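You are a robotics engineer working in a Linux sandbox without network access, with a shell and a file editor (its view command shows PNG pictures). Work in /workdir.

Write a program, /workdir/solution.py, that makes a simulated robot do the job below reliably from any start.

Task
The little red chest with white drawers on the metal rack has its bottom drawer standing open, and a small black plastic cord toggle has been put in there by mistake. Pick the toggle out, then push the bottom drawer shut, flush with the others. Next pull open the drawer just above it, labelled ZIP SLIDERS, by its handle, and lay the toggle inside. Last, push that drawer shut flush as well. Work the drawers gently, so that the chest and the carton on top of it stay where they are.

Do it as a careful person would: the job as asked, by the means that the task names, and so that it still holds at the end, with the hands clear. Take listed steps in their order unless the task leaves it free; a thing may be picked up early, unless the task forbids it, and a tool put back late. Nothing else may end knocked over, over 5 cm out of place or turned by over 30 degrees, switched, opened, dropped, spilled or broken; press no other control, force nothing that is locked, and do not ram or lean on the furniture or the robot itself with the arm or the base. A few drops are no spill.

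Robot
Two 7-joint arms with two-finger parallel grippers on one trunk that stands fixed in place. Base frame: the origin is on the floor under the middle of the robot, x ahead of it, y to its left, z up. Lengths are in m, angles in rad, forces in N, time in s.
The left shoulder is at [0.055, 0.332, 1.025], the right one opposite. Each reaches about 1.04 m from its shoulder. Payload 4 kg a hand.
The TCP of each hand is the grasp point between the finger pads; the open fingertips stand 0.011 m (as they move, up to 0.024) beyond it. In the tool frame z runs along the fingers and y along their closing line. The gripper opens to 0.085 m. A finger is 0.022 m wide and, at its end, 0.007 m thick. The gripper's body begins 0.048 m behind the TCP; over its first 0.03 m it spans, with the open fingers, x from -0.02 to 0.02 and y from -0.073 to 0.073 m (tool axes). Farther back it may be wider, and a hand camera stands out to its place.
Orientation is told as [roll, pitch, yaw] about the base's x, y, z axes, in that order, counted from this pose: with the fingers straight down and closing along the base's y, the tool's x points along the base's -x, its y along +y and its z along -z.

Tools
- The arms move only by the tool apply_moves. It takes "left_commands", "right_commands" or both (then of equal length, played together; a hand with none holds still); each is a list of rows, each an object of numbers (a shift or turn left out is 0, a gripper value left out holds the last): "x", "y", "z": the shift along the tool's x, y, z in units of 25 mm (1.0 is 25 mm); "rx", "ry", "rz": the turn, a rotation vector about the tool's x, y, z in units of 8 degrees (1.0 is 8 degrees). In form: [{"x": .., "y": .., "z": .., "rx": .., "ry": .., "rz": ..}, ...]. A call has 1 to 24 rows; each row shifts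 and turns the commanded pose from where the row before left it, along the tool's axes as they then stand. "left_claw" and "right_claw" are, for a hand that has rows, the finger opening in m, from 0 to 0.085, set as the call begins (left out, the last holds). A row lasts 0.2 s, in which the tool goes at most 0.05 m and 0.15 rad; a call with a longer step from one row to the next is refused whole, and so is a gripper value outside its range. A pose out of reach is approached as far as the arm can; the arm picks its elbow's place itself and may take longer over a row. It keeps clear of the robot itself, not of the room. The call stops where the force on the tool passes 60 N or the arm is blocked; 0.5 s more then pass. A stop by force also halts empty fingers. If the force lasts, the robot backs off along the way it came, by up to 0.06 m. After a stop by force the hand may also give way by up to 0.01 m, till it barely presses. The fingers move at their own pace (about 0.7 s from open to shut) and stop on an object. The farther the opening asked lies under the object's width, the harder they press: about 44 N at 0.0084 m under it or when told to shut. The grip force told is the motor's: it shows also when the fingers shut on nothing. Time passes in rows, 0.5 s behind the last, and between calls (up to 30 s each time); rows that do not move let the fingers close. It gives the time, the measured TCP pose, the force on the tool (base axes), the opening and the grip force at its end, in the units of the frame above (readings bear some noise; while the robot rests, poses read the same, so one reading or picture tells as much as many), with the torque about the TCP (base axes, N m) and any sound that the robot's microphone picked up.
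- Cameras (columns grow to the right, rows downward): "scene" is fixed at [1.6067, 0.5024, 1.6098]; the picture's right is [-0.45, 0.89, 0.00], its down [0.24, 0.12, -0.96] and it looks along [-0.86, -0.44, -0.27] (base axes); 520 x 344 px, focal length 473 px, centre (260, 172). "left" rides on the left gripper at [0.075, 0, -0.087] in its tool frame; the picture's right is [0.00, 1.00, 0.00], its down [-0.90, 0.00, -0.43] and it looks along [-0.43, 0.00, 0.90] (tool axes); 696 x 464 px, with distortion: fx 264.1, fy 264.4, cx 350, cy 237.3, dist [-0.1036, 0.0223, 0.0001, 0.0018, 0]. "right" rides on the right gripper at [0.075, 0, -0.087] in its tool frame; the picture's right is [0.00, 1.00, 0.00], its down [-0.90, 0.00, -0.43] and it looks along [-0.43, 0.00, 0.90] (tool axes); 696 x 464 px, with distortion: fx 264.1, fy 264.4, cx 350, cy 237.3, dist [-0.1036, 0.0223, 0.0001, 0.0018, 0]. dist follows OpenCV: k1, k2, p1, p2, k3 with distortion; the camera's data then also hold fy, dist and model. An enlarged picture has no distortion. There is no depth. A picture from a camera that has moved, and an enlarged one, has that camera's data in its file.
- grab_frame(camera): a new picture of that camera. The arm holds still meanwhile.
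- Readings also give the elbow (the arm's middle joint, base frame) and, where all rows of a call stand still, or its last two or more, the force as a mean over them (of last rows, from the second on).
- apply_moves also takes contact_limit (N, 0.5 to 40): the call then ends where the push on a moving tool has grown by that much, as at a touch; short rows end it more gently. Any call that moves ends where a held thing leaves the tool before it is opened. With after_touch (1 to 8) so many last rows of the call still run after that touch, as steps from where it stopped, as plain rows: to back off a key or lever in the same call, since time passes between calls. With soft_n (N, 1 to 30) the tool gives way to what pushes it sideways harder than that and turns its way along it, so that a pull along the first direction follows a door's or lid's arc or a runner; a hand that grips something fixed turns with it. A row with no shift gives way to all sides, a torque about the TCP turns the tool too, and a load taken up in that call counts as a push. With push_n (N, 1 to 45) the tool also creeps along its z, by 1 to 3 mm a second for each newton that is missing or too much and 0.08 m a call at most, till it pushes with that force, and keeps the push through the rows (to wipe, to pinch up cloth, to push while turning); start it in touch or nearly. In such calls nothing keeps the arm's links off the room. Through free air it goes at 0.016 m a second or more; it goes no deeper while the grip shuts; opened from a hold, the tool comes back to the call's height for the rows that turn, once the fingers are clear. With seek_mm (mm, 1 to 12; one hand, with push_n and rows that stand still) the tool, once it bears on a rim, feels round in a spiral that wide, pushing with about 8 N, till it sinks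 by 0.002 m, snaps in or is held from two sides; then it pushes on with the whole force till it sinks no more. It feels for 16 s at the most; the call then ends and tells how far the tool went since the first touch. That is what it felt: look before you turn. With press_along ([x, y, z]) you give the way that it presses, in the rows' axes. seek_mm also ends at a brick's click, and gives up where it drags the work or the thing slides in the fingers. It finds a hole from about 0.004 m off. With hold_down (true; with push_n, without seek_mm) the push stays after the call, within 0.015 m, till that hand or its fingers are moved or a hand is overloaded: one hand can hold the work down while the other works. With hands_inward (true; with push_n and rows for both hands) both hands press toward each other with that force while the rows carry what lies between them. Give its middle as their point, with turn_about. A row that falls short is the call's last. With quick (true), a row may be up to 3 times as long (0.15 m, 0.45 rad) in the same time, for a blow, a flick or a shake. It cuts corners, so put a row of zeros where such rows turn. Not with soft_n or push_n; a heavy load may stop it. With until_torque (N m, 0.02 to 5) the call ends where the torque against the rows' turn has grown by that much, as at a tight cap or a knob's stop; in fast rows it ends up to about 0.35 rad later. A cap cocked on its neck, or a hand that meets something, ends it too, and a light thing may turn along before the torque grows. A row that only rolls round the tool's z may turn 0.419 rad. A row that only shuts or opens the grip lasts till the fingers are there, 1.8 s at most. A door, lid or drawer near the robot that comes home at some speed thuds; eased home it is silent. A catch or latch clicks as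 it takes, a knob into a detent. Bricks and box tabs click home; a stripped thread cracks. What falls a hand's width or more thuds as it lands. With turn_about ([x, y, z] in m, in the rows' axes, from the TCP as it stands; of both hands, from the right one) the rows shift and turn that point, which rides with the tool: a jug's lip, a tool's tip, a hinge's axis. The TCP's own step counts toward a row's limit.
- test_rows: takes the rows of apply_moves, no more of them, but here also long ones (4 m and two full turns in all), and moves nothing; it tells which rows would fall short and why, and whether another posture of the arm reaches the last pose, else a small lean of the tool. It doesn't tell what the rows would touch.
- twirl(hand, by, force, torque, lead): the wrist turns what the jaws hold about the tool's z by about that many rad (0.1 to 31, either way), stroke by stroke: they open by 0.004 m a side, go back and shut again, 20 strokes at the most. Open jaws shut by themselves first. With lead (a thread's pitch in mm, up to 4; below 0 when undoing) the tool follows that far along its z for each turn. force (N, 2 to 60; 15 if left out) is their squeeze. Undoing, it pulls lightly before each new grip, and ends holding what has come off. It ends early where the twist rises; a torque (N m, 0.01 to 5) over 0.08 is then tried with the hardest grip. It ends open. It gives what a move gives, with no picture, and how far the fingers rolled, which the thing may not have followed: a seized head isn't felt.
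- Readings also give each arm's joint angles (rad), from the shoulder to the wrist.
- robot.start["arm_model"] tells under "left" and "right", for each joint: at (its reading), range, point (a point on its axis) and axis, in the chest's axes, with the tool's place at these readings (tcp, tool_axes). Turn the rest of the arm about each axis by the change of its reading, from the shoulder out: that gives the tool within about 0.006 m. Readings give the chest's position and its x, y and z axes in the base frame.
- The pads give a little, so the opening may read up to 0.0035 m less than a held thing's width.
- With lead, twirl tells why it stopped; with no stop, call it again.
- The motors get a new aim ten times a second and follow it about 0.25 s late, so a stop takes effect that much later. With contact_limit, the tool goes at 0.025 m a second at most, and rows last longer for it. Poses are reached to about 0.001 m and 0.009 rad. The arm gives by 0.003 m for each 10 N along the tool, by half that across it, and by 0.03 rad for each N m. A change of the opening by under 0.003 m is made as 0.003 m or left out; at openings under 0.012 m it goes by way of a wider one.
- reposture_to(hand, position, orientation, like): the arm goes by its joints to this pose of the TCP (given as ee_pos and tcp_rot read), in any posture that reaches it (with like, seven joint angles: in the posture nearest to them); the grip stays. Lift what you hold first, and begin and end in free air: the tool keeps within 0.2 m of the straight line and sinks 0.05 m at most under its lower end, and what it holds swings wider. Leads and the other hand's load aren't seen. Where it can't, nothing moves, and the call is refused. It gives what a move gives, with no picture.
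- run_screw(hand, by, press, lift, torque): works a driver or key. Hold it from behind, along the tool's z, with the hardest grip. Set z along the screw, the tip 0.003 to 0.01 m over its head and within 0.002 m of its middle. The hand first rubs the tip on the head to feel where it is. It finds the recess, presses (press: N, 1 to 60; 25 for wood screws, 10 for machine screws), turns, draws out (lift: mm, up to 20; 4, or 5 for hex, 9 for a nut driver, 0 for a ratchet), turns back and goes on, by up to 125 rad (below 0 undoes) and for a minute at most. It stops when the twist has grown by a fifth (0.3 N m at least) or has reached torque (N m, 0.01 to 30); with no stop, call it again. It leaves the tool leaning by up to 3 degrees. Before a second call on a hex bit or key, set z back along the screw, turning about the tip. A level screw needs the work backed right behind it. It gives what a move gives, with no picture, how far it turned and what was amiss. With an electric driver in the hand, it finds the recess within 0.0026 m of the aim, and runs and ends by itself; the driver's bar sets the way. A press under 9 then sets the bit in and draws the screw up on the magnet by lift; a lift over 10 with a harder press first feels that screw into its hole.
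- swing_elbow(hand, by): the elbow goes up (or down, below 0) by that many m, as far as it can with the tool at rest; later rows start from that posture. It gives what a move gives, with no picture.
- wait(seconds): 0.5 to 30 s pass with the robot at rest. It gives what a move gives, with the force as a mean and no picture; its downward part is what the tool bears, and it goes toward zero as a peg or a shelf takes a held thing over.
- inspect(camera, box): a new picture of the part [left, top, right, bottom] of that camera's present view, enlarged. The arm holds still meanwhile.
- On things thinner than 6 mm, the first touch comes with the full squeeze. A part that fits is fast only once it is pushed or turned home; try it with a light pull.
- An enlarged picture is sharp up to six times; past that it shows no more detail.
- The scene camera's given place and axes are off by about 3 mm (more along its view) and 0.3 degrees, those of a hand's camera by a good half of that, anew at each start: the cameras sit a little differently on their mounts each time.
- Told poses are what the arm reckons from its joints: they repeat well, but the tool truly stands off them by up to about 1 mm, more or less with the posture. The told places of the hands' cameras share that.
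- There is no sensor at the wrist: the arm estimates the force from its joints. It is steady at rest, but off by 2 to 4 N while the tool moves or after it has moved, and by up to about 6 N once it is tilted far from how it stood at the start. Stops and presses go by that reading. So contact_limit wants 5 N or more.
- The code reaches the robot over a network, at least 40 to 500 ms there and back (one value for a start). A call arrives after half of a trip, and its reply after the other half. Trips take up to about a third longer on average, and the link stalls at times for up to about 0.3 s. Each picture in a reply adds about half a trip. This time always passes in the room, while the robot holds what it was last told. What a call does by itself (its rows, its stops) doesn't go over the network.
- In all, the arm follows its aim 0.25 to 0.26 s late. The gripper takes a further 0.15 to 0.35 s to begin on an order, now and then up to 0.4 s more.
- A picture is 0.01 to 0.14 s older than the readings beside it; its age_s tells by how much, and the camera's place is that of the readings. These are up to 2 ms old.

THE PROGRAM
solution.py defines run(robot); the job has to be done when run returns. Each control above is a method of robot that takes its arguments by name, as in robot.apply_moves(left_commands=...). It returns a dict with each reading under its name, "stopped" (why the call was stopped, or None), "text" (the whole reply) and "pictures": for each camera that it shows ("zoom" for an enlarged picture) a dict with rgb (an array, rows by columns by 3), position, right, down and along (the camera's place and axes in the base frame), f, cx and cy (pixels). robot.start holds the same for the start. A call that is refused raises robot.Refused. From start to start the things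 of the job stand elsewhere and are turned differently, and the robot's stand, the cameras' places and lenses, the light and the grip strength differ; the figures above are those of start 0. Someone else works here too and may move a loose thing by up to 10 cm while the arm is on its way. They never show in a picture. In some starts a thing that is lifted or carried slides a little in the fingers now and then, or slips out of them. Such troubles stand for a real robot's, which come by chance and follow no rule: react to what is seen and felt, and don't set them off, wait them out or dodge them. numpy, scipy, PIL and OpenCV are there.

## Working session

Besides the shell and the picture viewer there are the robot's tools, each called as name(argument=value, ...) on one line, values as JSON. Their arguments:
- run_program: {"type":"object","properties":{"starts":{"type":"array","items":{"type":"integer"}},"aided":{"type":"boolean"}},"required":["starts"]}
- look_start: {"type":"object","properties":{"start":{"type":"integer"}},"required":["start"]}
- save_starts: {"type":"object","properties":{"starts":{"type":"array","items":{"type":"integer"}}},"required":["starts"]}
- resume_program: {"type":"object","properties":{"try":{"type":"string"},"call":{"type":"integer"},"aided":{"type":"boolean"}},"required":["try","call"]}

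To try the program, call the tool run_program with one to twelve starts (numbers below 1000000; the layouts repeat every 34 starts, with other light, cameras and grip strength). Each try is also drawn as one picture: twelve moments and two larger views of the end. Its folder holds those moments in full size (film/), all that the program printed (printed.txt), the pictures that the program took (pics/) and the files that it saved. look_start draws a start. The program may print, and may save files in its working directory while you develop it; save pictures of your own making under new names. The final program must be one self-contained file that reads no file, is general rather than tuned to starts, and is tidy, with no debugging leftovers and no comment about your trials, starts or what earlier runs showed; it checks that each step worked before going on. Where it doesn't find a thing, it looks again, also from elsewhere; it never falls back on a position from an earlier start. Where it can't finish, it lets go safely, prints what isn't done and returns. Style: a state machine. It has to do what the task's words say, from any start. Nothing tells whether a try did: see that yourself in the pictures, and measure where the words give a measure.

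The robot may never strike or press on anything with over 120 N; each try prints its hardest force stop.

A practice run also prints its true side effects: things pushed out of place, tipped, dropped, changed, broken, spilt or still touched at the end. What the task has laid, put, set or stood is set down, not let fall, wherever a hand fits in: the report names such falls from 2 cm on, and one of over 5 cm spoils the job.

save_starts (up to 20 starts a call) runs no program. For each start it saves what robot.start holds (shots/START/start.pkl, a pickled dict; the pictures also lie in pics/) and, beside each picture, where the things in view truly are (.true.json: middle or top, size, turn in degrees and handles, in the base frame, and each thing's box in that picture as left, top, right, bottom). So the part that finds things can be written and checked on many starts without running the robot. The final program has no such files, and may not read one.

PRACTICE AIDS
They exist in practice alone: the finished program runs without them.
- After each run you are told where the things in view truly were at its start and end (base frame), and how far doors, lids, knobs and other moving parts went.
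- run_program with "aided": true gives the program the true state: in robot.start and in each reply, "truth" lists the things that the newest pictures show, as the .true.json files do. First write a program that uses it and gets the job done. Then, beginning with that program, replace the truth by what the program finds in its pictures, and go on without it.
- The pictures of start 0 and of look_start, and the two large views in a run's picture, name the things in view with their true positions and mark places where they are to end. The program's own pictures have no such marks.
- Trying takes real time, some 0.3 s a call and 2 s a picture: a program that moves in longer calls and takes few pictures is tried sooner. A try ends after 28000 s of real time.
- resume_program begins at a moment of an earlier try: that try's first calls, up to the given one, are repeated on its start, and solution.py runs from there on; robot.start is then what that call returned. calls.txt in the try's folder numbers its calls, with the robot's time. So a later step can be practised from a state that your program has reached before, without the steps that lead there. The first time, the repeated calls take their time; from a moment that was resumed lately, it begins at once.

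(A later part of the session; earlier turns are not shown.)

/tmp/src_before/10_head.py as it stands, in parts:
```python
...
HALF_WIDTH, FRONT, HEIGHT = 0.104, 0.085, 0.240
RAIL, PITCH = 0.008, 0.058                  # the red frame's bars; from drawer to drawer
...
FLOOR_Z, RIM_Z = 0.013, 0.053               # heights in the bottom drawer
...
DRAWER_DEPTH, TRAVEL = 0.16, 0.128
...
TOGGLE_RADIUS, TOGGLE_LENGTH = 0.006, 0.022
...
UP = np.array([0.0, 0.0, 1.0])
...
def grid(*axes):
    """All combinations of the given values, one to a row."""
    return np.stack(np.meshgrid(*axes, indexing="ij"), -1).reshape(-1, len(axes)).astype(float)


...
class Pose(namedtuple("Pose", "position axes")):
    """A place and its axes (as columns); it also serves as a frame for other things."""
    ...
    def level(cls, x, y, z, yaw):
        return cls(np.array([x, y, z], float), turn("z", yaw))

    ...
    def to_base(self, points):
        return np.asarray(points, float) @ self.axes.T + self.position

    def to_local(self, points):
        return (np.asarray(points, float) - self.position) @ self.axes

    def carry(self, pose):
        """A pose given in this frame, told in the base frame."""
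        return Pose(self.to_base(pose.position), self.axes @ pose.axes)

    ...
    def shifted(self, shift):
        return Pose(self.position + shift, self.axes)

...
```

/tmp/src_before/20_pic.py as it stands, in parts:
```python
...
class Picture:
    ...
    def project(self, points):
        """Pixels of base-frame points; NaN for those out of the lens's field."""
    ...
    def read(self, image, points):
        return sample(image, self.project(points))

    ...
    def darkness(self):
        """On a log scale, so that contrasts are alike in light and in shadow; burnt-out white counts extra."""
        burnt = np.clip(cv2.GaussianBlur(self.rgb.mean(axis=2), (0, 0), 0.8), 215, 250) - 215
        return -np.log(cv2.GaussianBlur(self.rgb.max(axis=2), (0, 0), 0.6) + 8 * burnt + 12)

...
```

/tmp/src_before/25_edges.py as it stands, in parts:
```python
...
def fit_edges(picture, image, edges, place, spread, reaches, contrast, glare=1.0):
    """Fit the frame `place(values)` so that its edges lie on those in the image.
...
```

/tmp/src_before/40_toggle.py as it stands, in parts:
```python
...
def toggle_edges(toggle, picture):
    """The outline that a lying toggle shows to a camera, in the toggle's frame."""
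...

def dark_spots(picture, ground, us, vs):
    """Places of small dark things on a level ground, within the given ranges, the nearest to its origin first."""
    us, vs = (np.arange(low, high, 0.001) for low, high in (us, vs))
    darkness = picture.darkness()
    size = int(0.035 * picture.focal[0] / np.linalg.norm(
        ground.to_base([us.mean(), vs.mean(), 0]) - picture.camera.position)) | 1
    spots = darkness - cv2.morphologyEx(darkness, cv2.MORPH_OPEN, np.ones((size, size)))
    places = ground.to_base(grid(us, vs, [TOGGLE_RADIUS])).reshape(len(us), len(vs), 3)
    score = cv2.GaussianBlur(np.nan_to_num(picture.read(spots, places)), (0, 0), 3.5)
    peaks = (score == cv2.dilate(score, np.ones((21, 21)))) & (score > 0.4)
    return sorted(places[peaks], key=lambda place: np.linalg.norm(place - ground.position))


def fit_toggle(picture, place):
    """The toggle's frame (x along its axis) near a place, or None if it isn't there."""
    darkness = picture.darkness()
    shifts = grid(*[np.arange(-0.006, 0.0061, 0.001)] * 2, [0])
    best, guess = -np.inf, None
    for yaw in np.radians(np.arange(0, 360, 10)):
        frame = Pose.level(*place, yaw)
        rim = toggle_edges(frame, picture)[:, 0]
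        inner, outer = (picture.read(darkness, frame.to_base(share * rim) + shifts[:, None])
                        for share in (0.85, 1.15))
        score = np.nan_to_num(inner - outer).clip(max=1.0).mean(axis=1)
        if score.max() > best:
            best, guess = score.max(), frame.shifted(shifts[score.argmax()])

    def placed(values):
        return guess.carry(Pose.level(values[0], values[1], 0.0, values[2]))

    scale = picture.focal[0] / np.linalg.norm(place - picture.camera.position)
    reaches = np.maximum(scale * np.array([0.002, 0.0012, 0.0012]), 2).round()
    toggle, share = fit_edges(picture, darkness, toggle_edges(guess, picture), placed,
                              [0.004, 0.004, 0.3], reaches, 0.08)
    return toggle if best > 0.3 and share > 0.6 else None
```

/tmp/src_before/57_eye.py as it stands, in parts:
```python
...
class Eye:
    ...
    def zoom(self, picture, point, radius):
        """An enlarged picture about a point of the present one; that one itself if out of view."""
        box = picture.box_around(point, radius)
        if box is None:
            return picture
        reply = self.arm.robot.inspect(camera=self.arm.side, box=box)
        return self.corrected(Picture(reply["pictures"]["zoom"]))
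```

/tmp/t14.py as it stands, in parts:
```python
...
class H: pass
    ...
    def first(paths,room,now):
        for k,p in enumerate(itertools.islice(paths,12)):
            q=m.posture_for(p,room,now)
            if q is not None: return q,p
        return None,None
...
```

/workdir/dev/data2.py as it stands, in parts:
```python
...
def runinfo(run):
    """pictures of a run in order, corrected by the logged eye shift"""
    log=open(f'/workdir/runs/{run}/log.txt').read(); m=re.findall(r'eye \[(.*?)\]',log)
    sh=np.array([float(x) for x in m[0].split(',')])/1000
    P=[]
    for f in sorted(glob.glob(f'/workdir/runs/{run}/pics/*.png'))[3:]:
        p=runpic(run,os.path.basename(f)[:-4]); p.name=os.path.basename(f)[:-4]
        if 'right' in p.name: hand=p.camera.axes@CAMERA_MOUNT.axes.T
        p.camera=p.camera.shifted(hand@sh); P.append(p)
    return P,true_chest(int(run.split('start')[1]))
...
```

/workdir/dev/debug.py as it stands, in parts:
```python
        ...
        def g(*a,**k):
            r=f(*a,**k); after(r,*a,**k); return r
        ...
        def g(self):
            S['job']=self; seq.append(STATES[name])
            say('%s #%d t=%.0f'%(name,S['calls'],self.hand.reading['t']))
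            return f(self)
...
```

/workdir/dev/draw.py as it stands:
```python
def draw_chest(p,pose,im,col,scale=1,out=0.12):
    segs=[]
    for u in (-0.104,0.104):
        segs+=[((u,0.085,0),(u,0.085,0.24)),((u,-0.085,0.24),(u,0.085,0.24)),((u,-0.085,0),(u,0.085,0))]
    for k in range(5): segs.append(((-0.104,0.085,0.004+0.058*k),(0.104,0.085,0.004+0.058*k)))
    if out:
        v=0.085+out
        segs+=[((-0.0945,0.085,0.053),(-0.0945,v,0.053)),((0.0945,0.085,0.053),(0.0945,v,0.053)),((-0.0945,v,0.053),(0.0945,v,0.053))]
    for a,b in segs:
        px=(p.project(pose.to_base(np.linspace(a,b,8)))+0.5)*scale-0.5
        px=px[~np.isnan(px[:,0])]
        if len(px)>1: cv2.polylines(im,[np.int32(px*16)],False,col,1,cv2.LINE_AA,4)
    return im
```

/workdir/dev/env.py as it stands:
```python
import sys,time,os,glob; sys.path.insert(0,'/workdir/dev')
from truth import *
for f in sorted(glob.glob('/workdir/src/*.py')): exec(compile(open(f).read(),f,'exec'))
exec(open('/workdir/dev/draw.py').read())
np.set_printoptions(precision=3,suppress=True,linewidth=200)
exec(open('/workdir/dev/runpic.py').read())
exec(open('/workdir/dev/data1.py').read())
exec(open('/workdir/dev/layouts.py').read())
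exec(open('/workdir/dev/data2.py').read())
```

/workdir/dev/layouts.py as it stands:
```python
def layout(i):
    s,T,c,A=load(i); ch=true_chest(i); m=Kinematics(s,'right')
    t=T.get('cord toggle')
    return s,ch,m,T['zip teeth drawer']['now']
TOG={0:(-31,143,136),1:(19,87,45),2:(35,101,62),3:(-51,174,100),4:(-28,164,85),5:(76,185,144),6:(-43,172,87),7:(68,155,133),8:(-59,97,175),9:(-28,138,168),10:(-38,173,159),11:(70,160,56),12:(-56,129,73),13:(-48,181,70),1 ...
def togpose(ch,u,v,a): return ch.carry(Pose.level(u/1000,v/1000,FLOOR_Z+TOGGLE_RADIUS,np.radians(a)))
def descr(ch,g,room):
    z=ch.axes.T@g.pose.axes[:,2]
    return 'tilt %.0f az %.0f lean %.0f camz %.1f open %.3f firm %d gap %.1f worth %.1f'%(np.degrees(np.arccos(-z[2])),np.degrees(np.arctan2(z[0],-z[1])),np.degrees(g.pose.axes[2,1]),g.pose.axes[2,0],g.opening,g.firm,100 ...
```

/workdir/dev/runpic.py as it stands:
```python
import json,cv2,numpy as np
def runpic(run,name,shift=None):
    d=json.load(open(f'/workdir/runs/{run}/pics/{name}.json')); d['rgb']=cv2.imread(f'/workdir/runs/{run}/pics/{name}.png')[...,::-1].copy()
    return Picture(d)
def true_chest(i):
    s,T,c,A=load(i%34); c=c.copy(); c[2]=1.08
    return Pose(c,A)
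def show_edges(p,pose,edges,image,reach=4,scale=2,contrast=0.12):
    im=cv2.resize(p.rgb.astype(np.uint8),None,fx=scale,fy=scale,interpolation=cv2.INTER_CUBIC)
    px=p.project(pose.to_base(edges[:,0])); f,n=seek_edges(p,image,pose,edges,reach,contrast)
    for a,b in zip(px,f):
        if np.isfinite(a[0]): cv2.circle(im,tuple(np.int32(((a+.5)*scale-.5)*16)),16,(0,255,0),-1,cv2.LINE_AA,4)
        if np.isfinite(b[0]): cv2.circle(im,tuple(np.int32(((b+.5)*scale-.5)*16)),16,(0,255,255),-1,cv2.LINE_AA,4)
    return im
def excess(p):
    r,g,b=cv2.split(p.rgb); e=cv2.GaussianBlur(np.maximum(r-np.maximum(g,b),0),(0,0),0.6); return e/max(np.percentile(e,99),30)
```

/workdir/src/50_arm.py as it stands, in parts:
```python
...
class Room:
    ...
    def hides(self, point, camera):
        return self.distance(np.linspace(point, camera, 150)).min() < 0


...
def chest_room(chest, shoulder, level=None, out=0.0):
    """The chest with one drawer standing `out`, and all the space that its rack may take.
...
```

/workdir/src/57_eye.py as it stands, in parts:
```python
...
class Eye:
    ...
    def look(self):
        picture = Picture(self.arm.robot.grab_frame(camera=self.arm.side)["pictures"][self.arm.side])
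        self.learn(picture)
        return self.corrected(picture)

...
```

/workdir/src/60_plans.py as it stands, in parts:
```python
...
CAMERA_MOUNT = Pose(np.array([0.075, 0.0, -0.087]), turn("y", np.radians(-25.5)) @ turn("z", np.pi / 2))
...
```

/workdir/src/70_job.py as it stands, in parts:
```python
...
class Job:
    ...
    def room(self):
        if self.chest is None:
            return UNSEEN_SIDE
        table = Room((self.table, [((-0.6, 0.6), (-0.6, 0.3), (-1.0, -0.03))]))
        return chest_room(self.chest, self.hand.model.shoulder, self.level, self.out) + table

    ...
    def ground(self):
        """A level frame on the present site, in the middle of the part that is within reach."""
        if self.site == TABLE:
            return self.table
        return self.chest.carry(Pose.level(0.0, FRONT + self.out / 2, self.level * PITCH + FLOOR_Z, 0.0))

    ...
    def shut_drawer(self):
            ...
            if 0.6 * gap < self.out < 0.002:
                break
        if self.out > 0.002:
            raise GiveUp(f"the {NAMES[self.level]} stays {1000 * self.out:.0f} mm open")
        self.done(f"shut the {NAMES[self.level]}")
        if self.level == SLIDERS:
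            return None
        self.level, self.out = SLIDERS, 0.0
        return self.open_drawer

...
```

View /tmp/a.png

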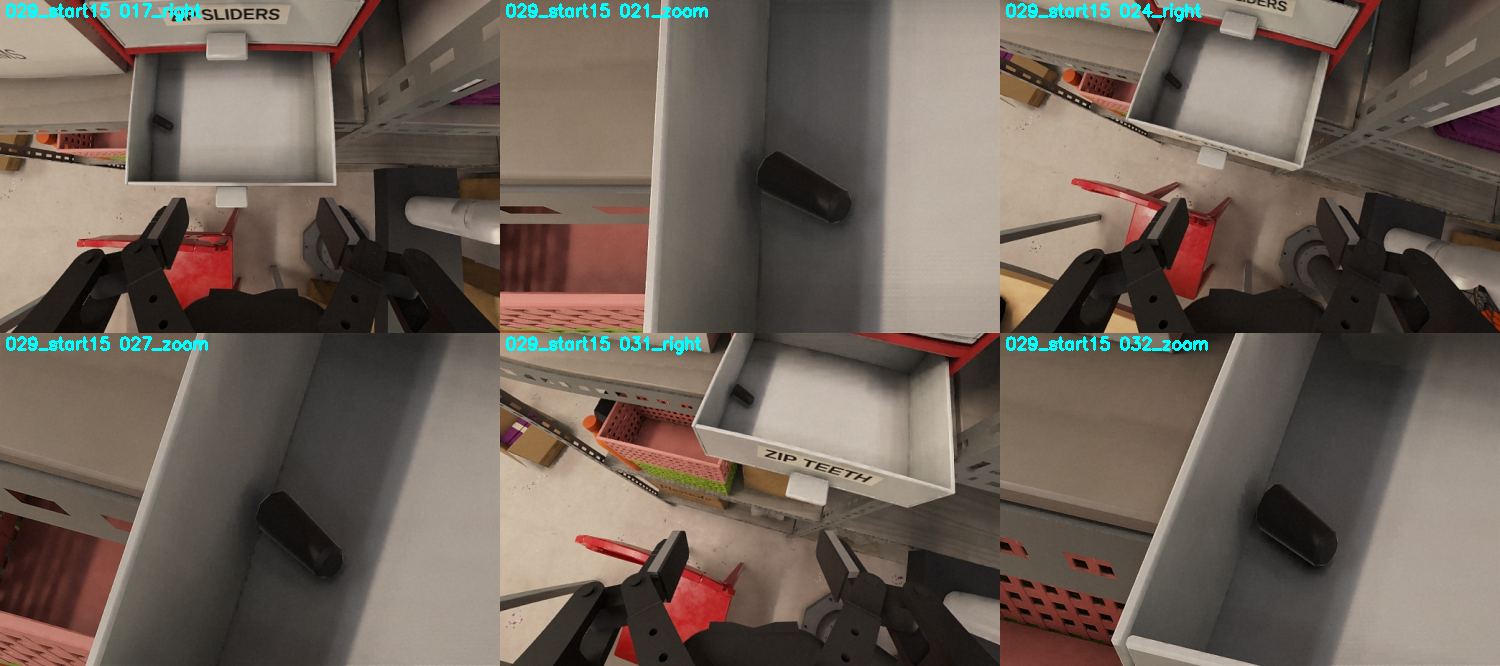

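```bash
cd /workdir; cat > dev/data3.py <<'E'
def toggle_cases(pattern='/workdir/runs/02[049]_*'):
    """(run, call, site, view picture name, zoom name, place, truth or None, found)"""
    C=[]
    for d in sorted(glob.glob(pattern)):
        run=os.path.basename(d); log=open(d+'/log.txt').read()
        calls=[l.split() for l in open(d+'/calls.txt') if l[0].isdigit()]
        Z=sorted(os.path.basename(f)[:-4] for f in glob.glob(d+'/pics/*zoom.png')); V=sorted(os.path.basename(f)[:-4] for f in glob.glob(d+'/pics/*_right.png')+glob.glob(d+'/pics/*_left.png'))[2:]
        zi=[int(c[0]) for c in calls if c[3]=='inspect']; vi=[int(c[0]) for c in calls if c[3]=='grab_frame']
        if len(zi)!=len(Z) or len(vi)!=len(V): print('skip',run,len(zi),len(Z),len(vi),len(V)); continue
        ch=true_chest(int(run.split('start')[1])); level=0
        for l in log.splitlines():
            if l.startswith('open_drawer'): level=1
            m=re.match(r'  toggle (none )?#(\d+) ',l)
            if not m or int(m[2]) not in zi: continue
            n=int(m[2]); z=Z[zi.index(n)]; v=V[max(k for k,c in enumerate(vi) if c<n)]
            L=[np.array(eval(x))/1000 for x in re.findall(r'\[.*?\]',l)]
            if len(L)<2: continue
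            p=runpic(run,z); site='drawer' if p.camera.position[2]>1.2 else 'table'
            h=(1.099+level*PITCH) if site=='drawer' else 0.762
            ray=p.camera.axes@np.array([*((np.array(p.rgb.shape[1::-1])/2-p.centre)/p.focal),1]); place=p.camera.position+ray*(h-p.camera.position[2])/ray[2]
            miss=np.linalg.norm((L[0]-L[1]) if m[1] else L[1])
            C.append(dict(run=run,n=n,site=site,level=level,view=v,zoom=z,place=place,miss=miss,found=not m[1],local=(L[1] if m[1] else L[0])[:2],ch=ch))
    return C
E
cat >> dev/env.py <<'E'
exec(open('/workdir/dev/data3.py').read())
E
cat > /tmp/t17.py <<'E'
exec(open('/workdir/dev/env.py').read())
import inspect as I
C=toggle_cases(); print(len(C),Counter((c['site'],c['found'],c['miss']<0.02) for c in C))
src=open('/workdir/src/40_toggle.py').read().replace('return toggle if best > 0.3 and share > 0.6 else None','return toggle,best,share')
exec(src)
R=[]
for c in C:
    p=runpic(c['run'],c['zoom']); t,best,share=fit_toggle(p,c['place'])
    d=p.darkness(); rim=toggle_edges(t,p)[:,0]
    con=np.nan_to_num(p.read(d,t.to_base(0.8*rim))-p.read(d,t.to_base(1.25*rim)))
    R.append((c['miss']<0.02,c['site'],c['run'],c['zoom'],best,share,np.percentile(con,20),np.percentile(con,35),np.median(con),1000*np.linalg.norm(t.position-c['place'])))
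T=sorted((r for r in R if r[0]),key=lambda r:r[6]); F=sorted((r for r in R if not r[0]),key=lambda r:-r[5]*min(r[4],.3))
f=lambda r:'%s %s %s best %.2f share %.2f p20 %.2f p35 %.2f med %.2f d %.0f'%r[1:]
print('TRUE',len(T)); [print(f(r)) for r in T[:22]]
print('true low share'); [print(f(r)) for r in sorted(T,key=lambda r:r[5])[:12]]
print('FALSE',len(F)); [print(f(r)) for r in F[:14]]
E
python /tmp/t17.py
```

```text
268 Counter({('drawer', False, np.False_): 75, ('drawer', True, np.True_): 71, ('table', False, np.False_): 64, ('table', True, np.True_): 51, ('drawer', False, np.True_): 5, ('table', True, np.False_): 2})
TRUE 127
drawer 024_start41 022_zoom best 0.24 share 0.28 p20 -0.11 p35 -0.02 med 0.01 d 8
drawer 020_start1 084_zoom best 0.33 share 0.30 p20 0.06 p35 0.32 med 0.42 d 8
drawer 029_start15 027_zoom best 0.28 share 0.28 p20 0.08 p35 0.19 med 0.27 d 10
drawer 029_start22 026_zoom best 0.33 share 0.33 p20 0.08 p35 0.22 med 0.40 d 1
drawer 029_start15 041_zoom best 0.26 share 0.30 p20 0.10 p35 0.12 med 0.21 d 7
drawer 024_start28 055_zoom best 0.27 share 0.47 p20 0.10 p35 0.20 med 0.30 d 8
drawer 029_start15 032_zoom best 0.30 share 0.25 p20 0.11 p35 0.13 med 0.17 d 9
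drawer 020_start1 114_zoom best 0.35 share 0.35 p20 0.11 p35 0.34 med 0.48 d 7
drawer 029_start15 046_zoom best 0.31 share 0.30 p20 0.20 p35 0.30 med 0.37 d 7
drawer 024_start36 049_zoom best 0.56 share 1.00 p20 0.22 p35 0.28 med 0.45 d 4
drawer 029_start15 021_zoom best 0.34 share 0.42 p20 0.23 p35 0.31 med 0.39 d 7
drawer 029_start19 030_zoom best 0.58 share 0.50 p20 0.33 p35 0.44 med 0.74 d 3
drawer 020_start31 028_zoom best 0.34 share 0.48 p20 0.34 p35 0.41 med 0.48 d 9
table 020_start31 164_zoom best 0.71 share 1.00 p20 0.34 p35 0.67 med 1.01 d 2
table 024_start47 067_zoom best 0.79 share 0.95 p20 0.35 p35 0.63 med 0.94 d 0
drawer 024_start45 023_zoom best 0.31 share 0.52 p20 0.37 p35 0.51 med 0.63 d 8
table 024_start47 127_zoom best 0.75 share 0.95 p20 0.37 p35 0.63 med 0.95 d 5
drawer 020_start1 025_zoom best 0.73 share 0.88 p20 0.39 p35 0.54 med 1.00 d 6
table 020_start31 092_zoom best 0.82 share 0.88 p20 0.40 p35 0.64 med 0.91 d 4
drawer 020_start28 024_zoom best 0.72 share 0.92 p20 0.41 p35 0.69 med 1.01 d 6
table 020_start31 148_zoom best 0.73 share 0.87 p20 0.41 p35 0.63 med 0.92 d 4
drawer 024_start40 056_zoom best 0.79 share 0.63 p20 0.42 p35 1.24 med 1.36 d 1
true low share
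drawer 029_start15 032_zoom best 0.30 share 0.25 p20 0.11 p35 0.13 med 0.17 d 9
drawer 024_start41 022_zoom best 0.24 share 0.28 p20 -0.11 p35 -0.02 med 0.01 d 8
drawer 029_start15 027_zoom best 0.28 share 0.28 p20 0.08 p35 0.19 med 0.27 d 10
drawer 020_start1 084_zoom best 0.33 share 0.30 p20 0.06 p35 0.32 med 0.42 d 8
drawer 029_start15 041_zoom best 0.26 share 0.30 p20 0.10 p35 0.12 med 0.21 d 7
drawer 029_start15 046_zoom best 0.31 share 0.30 p20 0.20 p35 0.30 med 0.37 d 7
drawer 029_start22 026_zoom best 0.33 share 0.33 p20 0.08 p35 0.22 med 0.40 d 1
drawer 020_start1 114_zoom best 0.35 share 0.35 p20 0.11 p35 0.34 med 0.48 d 7
drawer 029_start15 021_zoom best 0.34 share 0.42 p20 0.23 p35 0.31 med 0.39 d 7
drawer 024_start28 055_zoom best 0.27 share 0.47 p20 0.10 p35 0.20 med 0.30 d 8
drawer 020_start31 028_zoom best 0.34 share 0.48 p20 0.34 p35 0.41 med 0.48 d 9
drawer 029_start19 030_zoom best 0.58 share 0.50 p20 0.33 p35 0.44 med 0.74 d 3
FALSE 141
table 024_start43 211_zoom best 0.31 share 0.62 p20 0.10 p35 0.14 med 0.41 d 3
table 029_start15 077_zoom best 0.33 share 0.58 p20 0.03 p35 0.51 med 0.54 d 6
table 024_start40 105_zoom best 0.58 share 0.55 p20 0.07 p35 0.43 med 1.11 d 4
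table 029_start15 156_zoom best 0.34 share 0.55 p20 0.02 p35 0.48 med 0.54 d 4
table 029_start19 060_zoom best 0.43 share 0.53 p20 -0.00 p35 0.09 med 0.48 d 5
table 024_start43 195_zoom best 0.39 share 0.52 p20 -0.02 p35 0.27 med 0.42 d 6
table 024_start43 199_zoom best 0.45 share 0.52 p20 0.01 p35 0.05 med 0.72 d 7
table 029_start19 071_zoom best 0.54 share 0.50 p20 0.01 p35 0.38 med 0.85 d 6
table 024_start43 193_zoom best 0.27 share 0.53 p20 0.02 p35 0.09 med 0.49 d 5
table 024_start40 094_zoom best 0.32 share 0.48 p20 0.05 p35 0.24 med 0.31 d 3
table 024_start40 100_zoom best 0.55 share 0.48 p20 0.00 p35 0.03 med 0.82 d 8
table 024_start43 206_zoom best 0.48 share 0.48 p20 0.03 p35 0.06 med 0.88 d 4
table 029_start15 057_zoom best 0.31 share 0.48 p20 0.03 p35 0.08 med 0.62 d 7
table 029_start15 064_zoom best 0.31 share 0.48 p20 0.01 p35 0.13 med 0.30 d 3
```

```bash
cd /workdir; python - <<'E'
T='src/40_toggle.py'
s=open(T).read()
a=s.index('def dark_spots(')
s=s[:a]+'''def dark_spots(picture, ground, us, vs):
    """Places of small dark things on a level ground, within the given ranges, the darkest first."""
    us, vs = (np.arange(low, high, 0.001) for low, high in (us, vs))
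    darkness = picture.darkness()
    size = int(0.022 * picture.focal[0] / np.linalg.norm(ground.position - picture.camera.position)) | 1
    spots = darkness - cv2.morphologyEx(darkness, cv2.MORPH_OPEN, np.ones((size, size)))
    places = ground.to_base(grid(us, vs, [TOGGLE_RADIUS])).reshape(len(us), len(vs), 3)
    score = cv2.GaussianBlur(np.nan_to_num(picture.read(spots, places)), (0, 0), 3.5, borderType=cv2.BORDER_CONSTANT)
    peaks = (score == cv2.dilate(score, np.ones((21, 21)))) & (score > 0.2)
    return list(places[peaks][np.argsort(-score[peaks])])


def fit_toggle(picture, place):
    """The toggle's frame (x along its axis) near a place, or None if it isn't there."""
    darkness = picture.darkness()

    def contrasts(frame, shifts):
        """By how much it is darker inside the outline than outside, all round it, for each shift."""
        rim = toggle_edges(frame, picture)[:, 0]
        inner, outer = (picture.read(darkness, frame.to_base(share * rim) + shifts[:, None]) for share in (0.8, 1.25))
        return np.nan_to_num(inner - outer)

    shifts = grid(*[np.arange(-9, 10) * 0.0014] * 2, [0])
    frames = [Pose.level(*place, yaw) for yaw in np.radians(range(0, 360, 15))]
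    scores = np.array([np.tanh(2 * contrasts(frame, shifts)).mean(axis=1) for frame in frames])
    best_frame, best_shift = np.unravel_index(scores.argmax(), scores.shape)
    guess = frames[best_frame].shifted(shifts[best_shift])

    def placed(values):
        return guess.carry(Pose.level(values[0], values[1], 0.0, values[2]))

    scale = picture.focal[0] / np.linalg.norm(place - picture.camera.position)
    reaches = np.maximum(scale * np.array([0.002, 0.0012, 0.0012]), 2).round()
    toggle, share = fit_edges(picture, darkness, toggle_edges(guess, picture), placed,
                              [0.004, 0.004, 0.3], reaches, 0.08)
    all_round = np.percentile(contrasts(toggle, np.zeros((1, 3))), 20)
    return toggle if all_round > 0.17 and share > 0.5 else None
'''
open(T,'w').write(s)
E
cat > /tmp/t17.py <<'E'
exec(open('/workdir/dev/env.py').read())
C=toggle_cases()
exec(open('/workdir/src/40_toggle.py').read().replace('return toggle if all_round > 0.17 and share > 0.5 else None','return toggle,all_round,share,scores.max()'))
R=[]; t0=time.time()
for c in C:
    p=runpic(c['run'],c['zoom']); t,a,share,best=fit_toggle(p,c['place'])
    R.append((c['miss']<0.02,c['site'],c['run'],c['zoom'],a,share,best,1000*np.linalg.norm(t.position-c['place'])))
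print((time.time()-t0)/len(C))
T=[r for r in R if r[0]]; F=[r for r in R if not r[0]]
f=lambda r:'%s %s %s p20 %.2f share %.2f best %.2f d %.0f'%r[1:]
print('TRUE',len(T)); [print(f(r)) for r in sorted(T,key=lambda r:r[4])[:8]]
print('true low share'); [print(f(r)) for r in sorted(T,key=lambda r:r[5])[:8]]
print('FALSE',len(F)); [print(f(r)) for r in sorted(F,key=lambda r:-r[4])[:10]]
print('false high share'); [print(f(r)) for r in sorted(F,key=lambda r:-r[5])[:8]]
E
cat > /tmp/t18.py <<'E'
exec(open('/workdir/dev/env.py').read())
exec('def old_spots('+open('/tmp/src_before/40_toggle.py').read().split('def dark_spots(')[1].split('def fit_toggle')[0])
C=toggle_cases(); seen=set(); rows=[]
for c in C:
    if (c['run'],c['view']) in seen or c['site']!='drawer' or abs(c['local']).max()>0.1: continue
    seen.add((c['run'],c['view'])); p=runpic(c['run'],c['view'])
    log=open('/workdir/runs/%s/log.txt'%c['run']).read(); m=re.findall(r'eye \[(.*?)\]',log)
    if m: p.camera=p.camera.shifted(p.camera.axes@CAMERA_MOUNT.axes.T@np.array(eval(m[0]))/1000)
    o=0.1155 if c['level'] else 0.1187; g=c['ch'].carry(Pose.level(0,FRONT+o/2,c['level']*PITCH+FLOOR_Z,0)); room=chest_room(c['ch'],np.array([.055,-.332,1.025]),c['level'],o)
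    r=[c['run'],c['view'],(1000*c['local']).round()]
    for f in (old_spots,dark_spots):
        pl=[q for q in f(p,g,(-0.088,0.089),(o/2-DRAWER_DEPTH,o/2-0.007)) if not room.hides(q+0.004*UP,p.camera.position)]
        d=[1000*np.linalg.norm(g.to_local(q)[:2]-c['local']) for q in pl]
        r+=[(int(np.argmin(d)),round(min(d)),len(d)) if d else (9,99,0)]
    rows.append(r)
print(len(rows)); 
for r in rows:
    if r[3][0]>1 or r[3][1]>6 or r[4][0]>0 or r[4][1]>4: print(*r)
E
(python /tmp/t17.py > /tmp/o0 2>&1 &  python /tmp/t18.py > /tmp/o1 2>&1; wait); cat /tmp/o0 /tmp/o1
```

```text
0.170384009382618
TRUE 127
drawer 029_start15 032_zoom p20 -0.18 share 0.45 best 0.80 d 15
drawer 029_start15 041_zoom p20 0.21 share 0.35 best 0.56 d 11
drawer 024_start36 049_zoom p20 0.21 share 1.00 best 0.73 d 4
drawer 029_start15 046_zoom p20 0.27 share 0.45 best 0.65 d 10
table 020_start31 164_zoom p20 0.34 share 1.00 best 0.90 d 2
drawer 024_start45 023_zoom p20 0.35 share 1.00 best 0.76 d 9
table 024_start47 067_zoom p20 0.35 share 0.95 best 0.83 d 0
drawer 020_start1 025_zoom p20 0.36 share 0.60 best 0.87 d 6
true low share
drawer 029_start15 041_zoom p20 0.21 share 0.35 best 0.56 d 11
drawer 020_start1 114_zoom p20 0.41 share 0.40 best 0.85 d 10
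drawer 029_start15 032_zoom p20 -0.18 share 0.45 best 0.80 d 15
drawer 029_start15 046_zoom p20 0.27 share 0.45 best 0.65 d 10
drawer 029_start15 027_zoom p20 0.45 share 0.50 best 0.69 d 15
drawer 020_start1 025_zoom p20 0.36 share 0.60 best 0.87 d 6
drawer 024_start40 056_zoom p20 0.42 share 0.63 best 0.88 d 1
drawer 029_start15 021_zoom p20 0.38 share 0.65 best 0.79 d 15
FALSE 141
table 024_start43 211_zoom p20 0.36 share 0.72 best 0.55 d 12
table 024_start43 208_zoom p20 0.25 share 0.43 best 0.58 d 3
table 024_start43 213_zoom p20 0.23 share 0.73 best 0.54 d 12
table 029_start15 149_zoom p20 0.23 share 0.43 best 0.60 d 8
table 029_start15 068_zoom p20 0.22 share 0.45 best 0.62 d 9
table 024_start40 094_zoom p20 0.21 share 0.45 best 0.56 d 3
table 024_start43 202_zoom p20 0.17 share 0.47 best 0.55 d 5
table 029_start15 072_zoom p20 0.13 share 0.20 best 0.60 d 5
table 029_start15 142_zoom p20 0.12 share 0.58 best 0.51 d 8
table 029_start15 063_zoom p20 0.12 share 0.57 best 0.49 d 8
false high share
table 024_start43 213_zoom p20 0.23 share 0.73 best 0.54 d 12
table 024_start43 211_zoom p20 0.36 share 0.72 best 0.55 d 12
table 024_start40 109_zoom p20 0.07 share 0.67 best 0.48 d 10
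table 029_start19 064_zoom p20 0.06 share 0.63 best 0.44 d 12
table 029_start15 077_zoom p20 0.02 share 0.60 best 0.57 d 6
table 029_start15 157_zoom p20 0.04 share 0.60 best 0.58 d 13
table 029_start15 142_zoom p20 0.12 share 0.58 best 0.51 d 8
table 029_start15 063_zoom p20 0.12 share 0.57 best 0.49 d 8
76
020_start1 082_right [-51. -67.] (2, 5, 7) (0, 5, 11)
020_start31 025_right [-71. -56.] (3, 4, 10) (0, 4, 8)
020_start31 192_right [-1. -5.] (0, 7, 6) (0, 7, 13)
020_start32 190_right [-1. -1.] (0, 6, 7) (0, 6, 11)
020_start8 055_right [-24. -19.] (0, 5, 8) (0, 5, 14)
024_start28 052_right [65. -2.] (0, 7, 6) (1, 8, 11)
024_start36 048_right [56.  4.] (0, 4, 7) (0, 7, 7)
024_start41 021_right [68. 10.] (0, 5, 6) (1, 5, 11)
024_start41 152_right [  1. -14.] (0, 5, 8) (0, 5, 5)
024_start45 022_right [70. 15.] (0, 6, 6) (0, 6, 5)
024_start47 176_right [ 0. -1.] (0, 5, 8) (0, 5, 9)
024_start48 019_right [-16. -16.] (0, 5, 9) (0, 5, 10)
024_start8 058_right [ 16. -66.] (0, 6, 8) (0, 5, 13)
029_start0 185_right [ -1. -14.] (0, 9, 7) (0, 9, 11)
029_start15 024_right [76. -8.] (1, 7, 7) (0, 6, 12)
029_start15 031_right [76. -8.] (0, 7, 6) (0, 4, 11)
029_start15 038_right [75. -8.] (3, 13, 8) (0, 6, 8)
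029_start19 026_right [73. 50.] (2, 9, 7) (0, 7, 9)
029_start22 025_right [69. 19.] (1, 10, 7) (0, 10, 7)
029_start8 017_right [-58. -48.] (1, 7, 9) (0, 1, 14)
029_start8 055_right [-24. -20.] (0, 5, 9) (0, 5, 14)
029_start8 164_right [ -0. -27.] (0, 6, 8) (0, 6, 10)
```

```bash
cd /workdir; cat > /tmp/t19.py <<'E'
exec(open('/workdir/dev/env.py').read())
C=toggle_cases()
exec(open('/workdir/src/40_toggle.py').read().replace('return toggle if all_round > 0.17 and share > 0.5 else None','return toggle,all_round,share,guess'))
W=[a.split(':') for a in sys.argv[1:]]; ims=[]
for run,z in W:
    c=[c for c in C if c['run']==run and c['zoom'].startswith(z)][0]; p=runpic(run,c['zoom']); t,a,sh,g=fit_toggle(p,c['place'])
    d=p.darkness(); p.rgb=255*(p.rgb/255)**0.6
    im=show_edges(p,t,toggle_edges(t,p),d,reach=6,scale=2,contrast=0.08); x,y=(2*p.project(t.position)).astype(int); im=np.pad(im,((200,200),(200,200),(0,0)))[y:y+400,x:x+400].copy()
    cv2.putText(im,'%s %s %.2f %.2f'%(run,z,a,sh),(2,14),0,0.5,(255,255,0),1); ims.append(im)
while len(ims)%4: ims.append(0*ims[0])
cv2.imwrite('/tmp/a.png',np.vstack([np.hstack(ims[k:k+4]) for k in range(0,len(ims),4)])[...,::-1])
E
python /tmp/t19.py 029_start15:021 029_start15:027 029_start15:032 029_start15:041 029_start15:046 020_start1:114 020_start1:025 024_start36:049 024_start43:211 024_start43:213 024_start43:208 029_start15:149
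```

```text
(no output)
```

View /tmp/a.png

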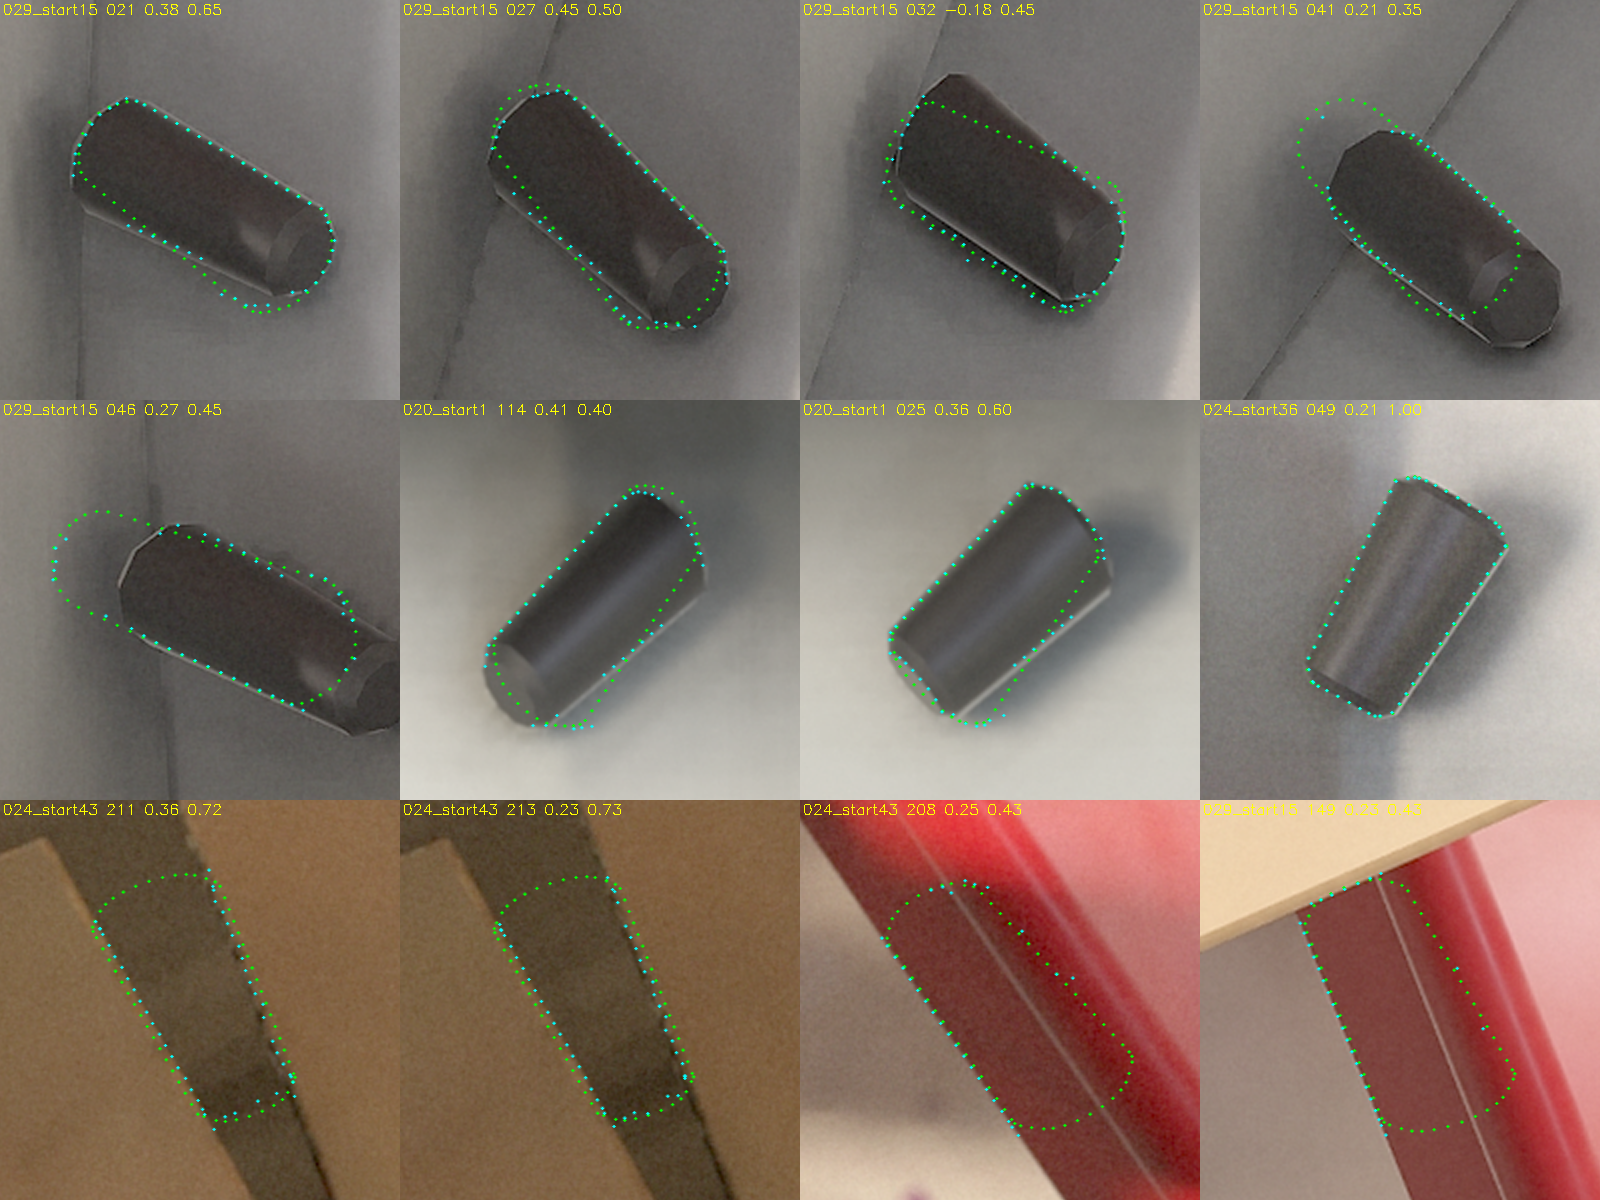

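```bash
cd /workdir; python - <<'E'
T='src/40_toggle.py'
s=open(T).read()
a=s.index('def fit_toggle(')
s=s[:a]+'''def toggle_contrasts(picture, darkness, toggle, shifts):
    """By how much it is darker inside the toggle's outline than outside, all round it, for each shift."""
    rim = toggle_edges(toggle, picture)[:, 0]
    inner, outer = (picture.read(darkness, toggle.to_base(share * rim) + shifts[:, None]) for share in (0.8, 1.25))
    return np.nan_to_num(inner - outer)


def fit_toggle(picture, place):
    """The toggle's frame (x along its axis) near a place, or None if it isn't there."""
    darkness = picture.darkness()
    shifts, yaws = grid(*[np.arange(-9, 10) * 0.0014] * 2, [0]), np.radians(range(0, 360, 10)).reshape(2, -1)
    scale = picture.focal[0] / np.linalg.norm(place - picture.camera.position)
    reaches = np.maximum(scale * np.array([0.0025, 0.0018, 0.0012, 0.0012]), 2).round()
    scores = np.array([np.tanh(2 * toggle_contrasts(picture, darkness, Pose.level(*place, yaw), shifts)).mean(axis=1)
                       for yaw in yaws.ravel()]).reshape(2, -1)
    fits = []
    for half, best in zip(yaws, scores.argmax(axis=1)):         # with the thick end either way
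        guess = Pose.level(*place + shifts[best % len(shifts)], half[best // len(shifts)])
        fits.append(fit_edges(picture, darkness, toggle_edges(guess, picture),
                              lambda values: guess.carry(Pose.level(values[0], values[1], 0.0, values[2])),
                              [0.004, 0.004, 0.3], reaches, 0.08))
    toggle, share = max(fits, key=lambda fit: fit[1])
    all_round = np.percentile(toggle_contrasts(picture, darkness, toggle, np.zeros((1, 3))), 20)
    return toggle if all_round > 0.17 and share > 0.5 else None
'''
open(T,'w').write(s)
E
python /tmp/t17.py
```

```text
0.3102181286954168
TRUE 127
drawer 029_start15 041_zoom p20 0.16 share 0.43 best 0.56 d 9
drawer 024_start36 049_zoom p20 0.21 share 1.00 best 0.73 d 4
drawer 029_start15 046_zoom p20 0.29 share 0.57 best 0.64 d 11
table 020_start31 164_zoom p20 0.34 share 1.00 best 0.86 d 2
drawer 024_start45 023_zoom p20 0.35 share 1.00 best 0.76 d 9
table 024_start47 067_zoom p20 0.35 share 0.95 best 0.88 d 0
table 024_start47 127_zoom p20 0.37 share 0.95 best 0.89 d 5
drawer 029_start15 032_zoom p20 0.37 share 0.97 best 0.80 d 16
true low share
drawer 029_start15 041_zoom p20 0.16 share 0.43 best 0.56 d 9
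drawer 029_start15 046_zoom p20 0.29 share 0.57 best 0.64 d 11
drawer 029_start15 027_zoom p20 0.46 share 0.62 best 0.69 d 16
drawer 029_start19 030_zoom p20 0.48 share 0.82 best 0.87 d 11
table 020_start32 084_zoom p20 0.82 share 0.85 best 0.92 d 1
table 020_start32 138_zoom p20 0.85 share 0.85 best 0.95 d 1
drawer 024_start40 027_zoom p20 0.84 share 0.85 best 0.93 d 2
table 020_start28 081_zoom p20 0.63 share 0.87 best 0.91 d 4
FALSE 141
table 024_start43 211_zoom p20 0.32 share 0.70 best 0.58 d 12
table 029_start15 149_zoom p20 0.24 share 0.50 best 0.60 d 9
table 029_start15 068_zoom p20 0.24 share 0.47 best 0.62 d 9
table 024_start43 202_zoom p20 0.23 share 0.52 best 0.55 d 6
table 024_start43 213_zoom p20 0.23 share 0.73 best 0.54 d 12
table 024_start43 208_zoom p20 0.18 share 0.47 best 0.58 d 3
table 029_start19 059_zoom p20 0.15 share 0.52 best 0.61 d 2
table 029_start15 063_zoom p20 0.13 share 0.50 best 0.50 d 8
table 029_start15 142_zoom p20 0.12 share 0.58 best 0.51 d 8
table 029_start15 072_zoom p20 0.12 share 0.18 best 0.60 d 5
false high share
table 024_start43 213_zoom p20 0.23 share 0.73 best 0.54 d 12
table 024_start43 211_zoom p20 0.32 share 0.70 best 0.58 d 12
table 029_start19 064_zoom p20 0.04 share 0.67 best 0.54 d 14
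table 029_start15 156_zoom p20 0.06 share 0.63 best 0.55 d 8
table 029_start19 072_zoom p20 0.02 share 0.63 best 0.49 d 15
table 024_start40 109_zoom p20 0.06 share 0.62 best 0.50 d 10
table 029_start19 058_zoom p20 0.04 share 0.62 best 0.55 d 7
table 029_start15 077_zoom p20 0.03 share 0.60 best 0.58 d 6
```

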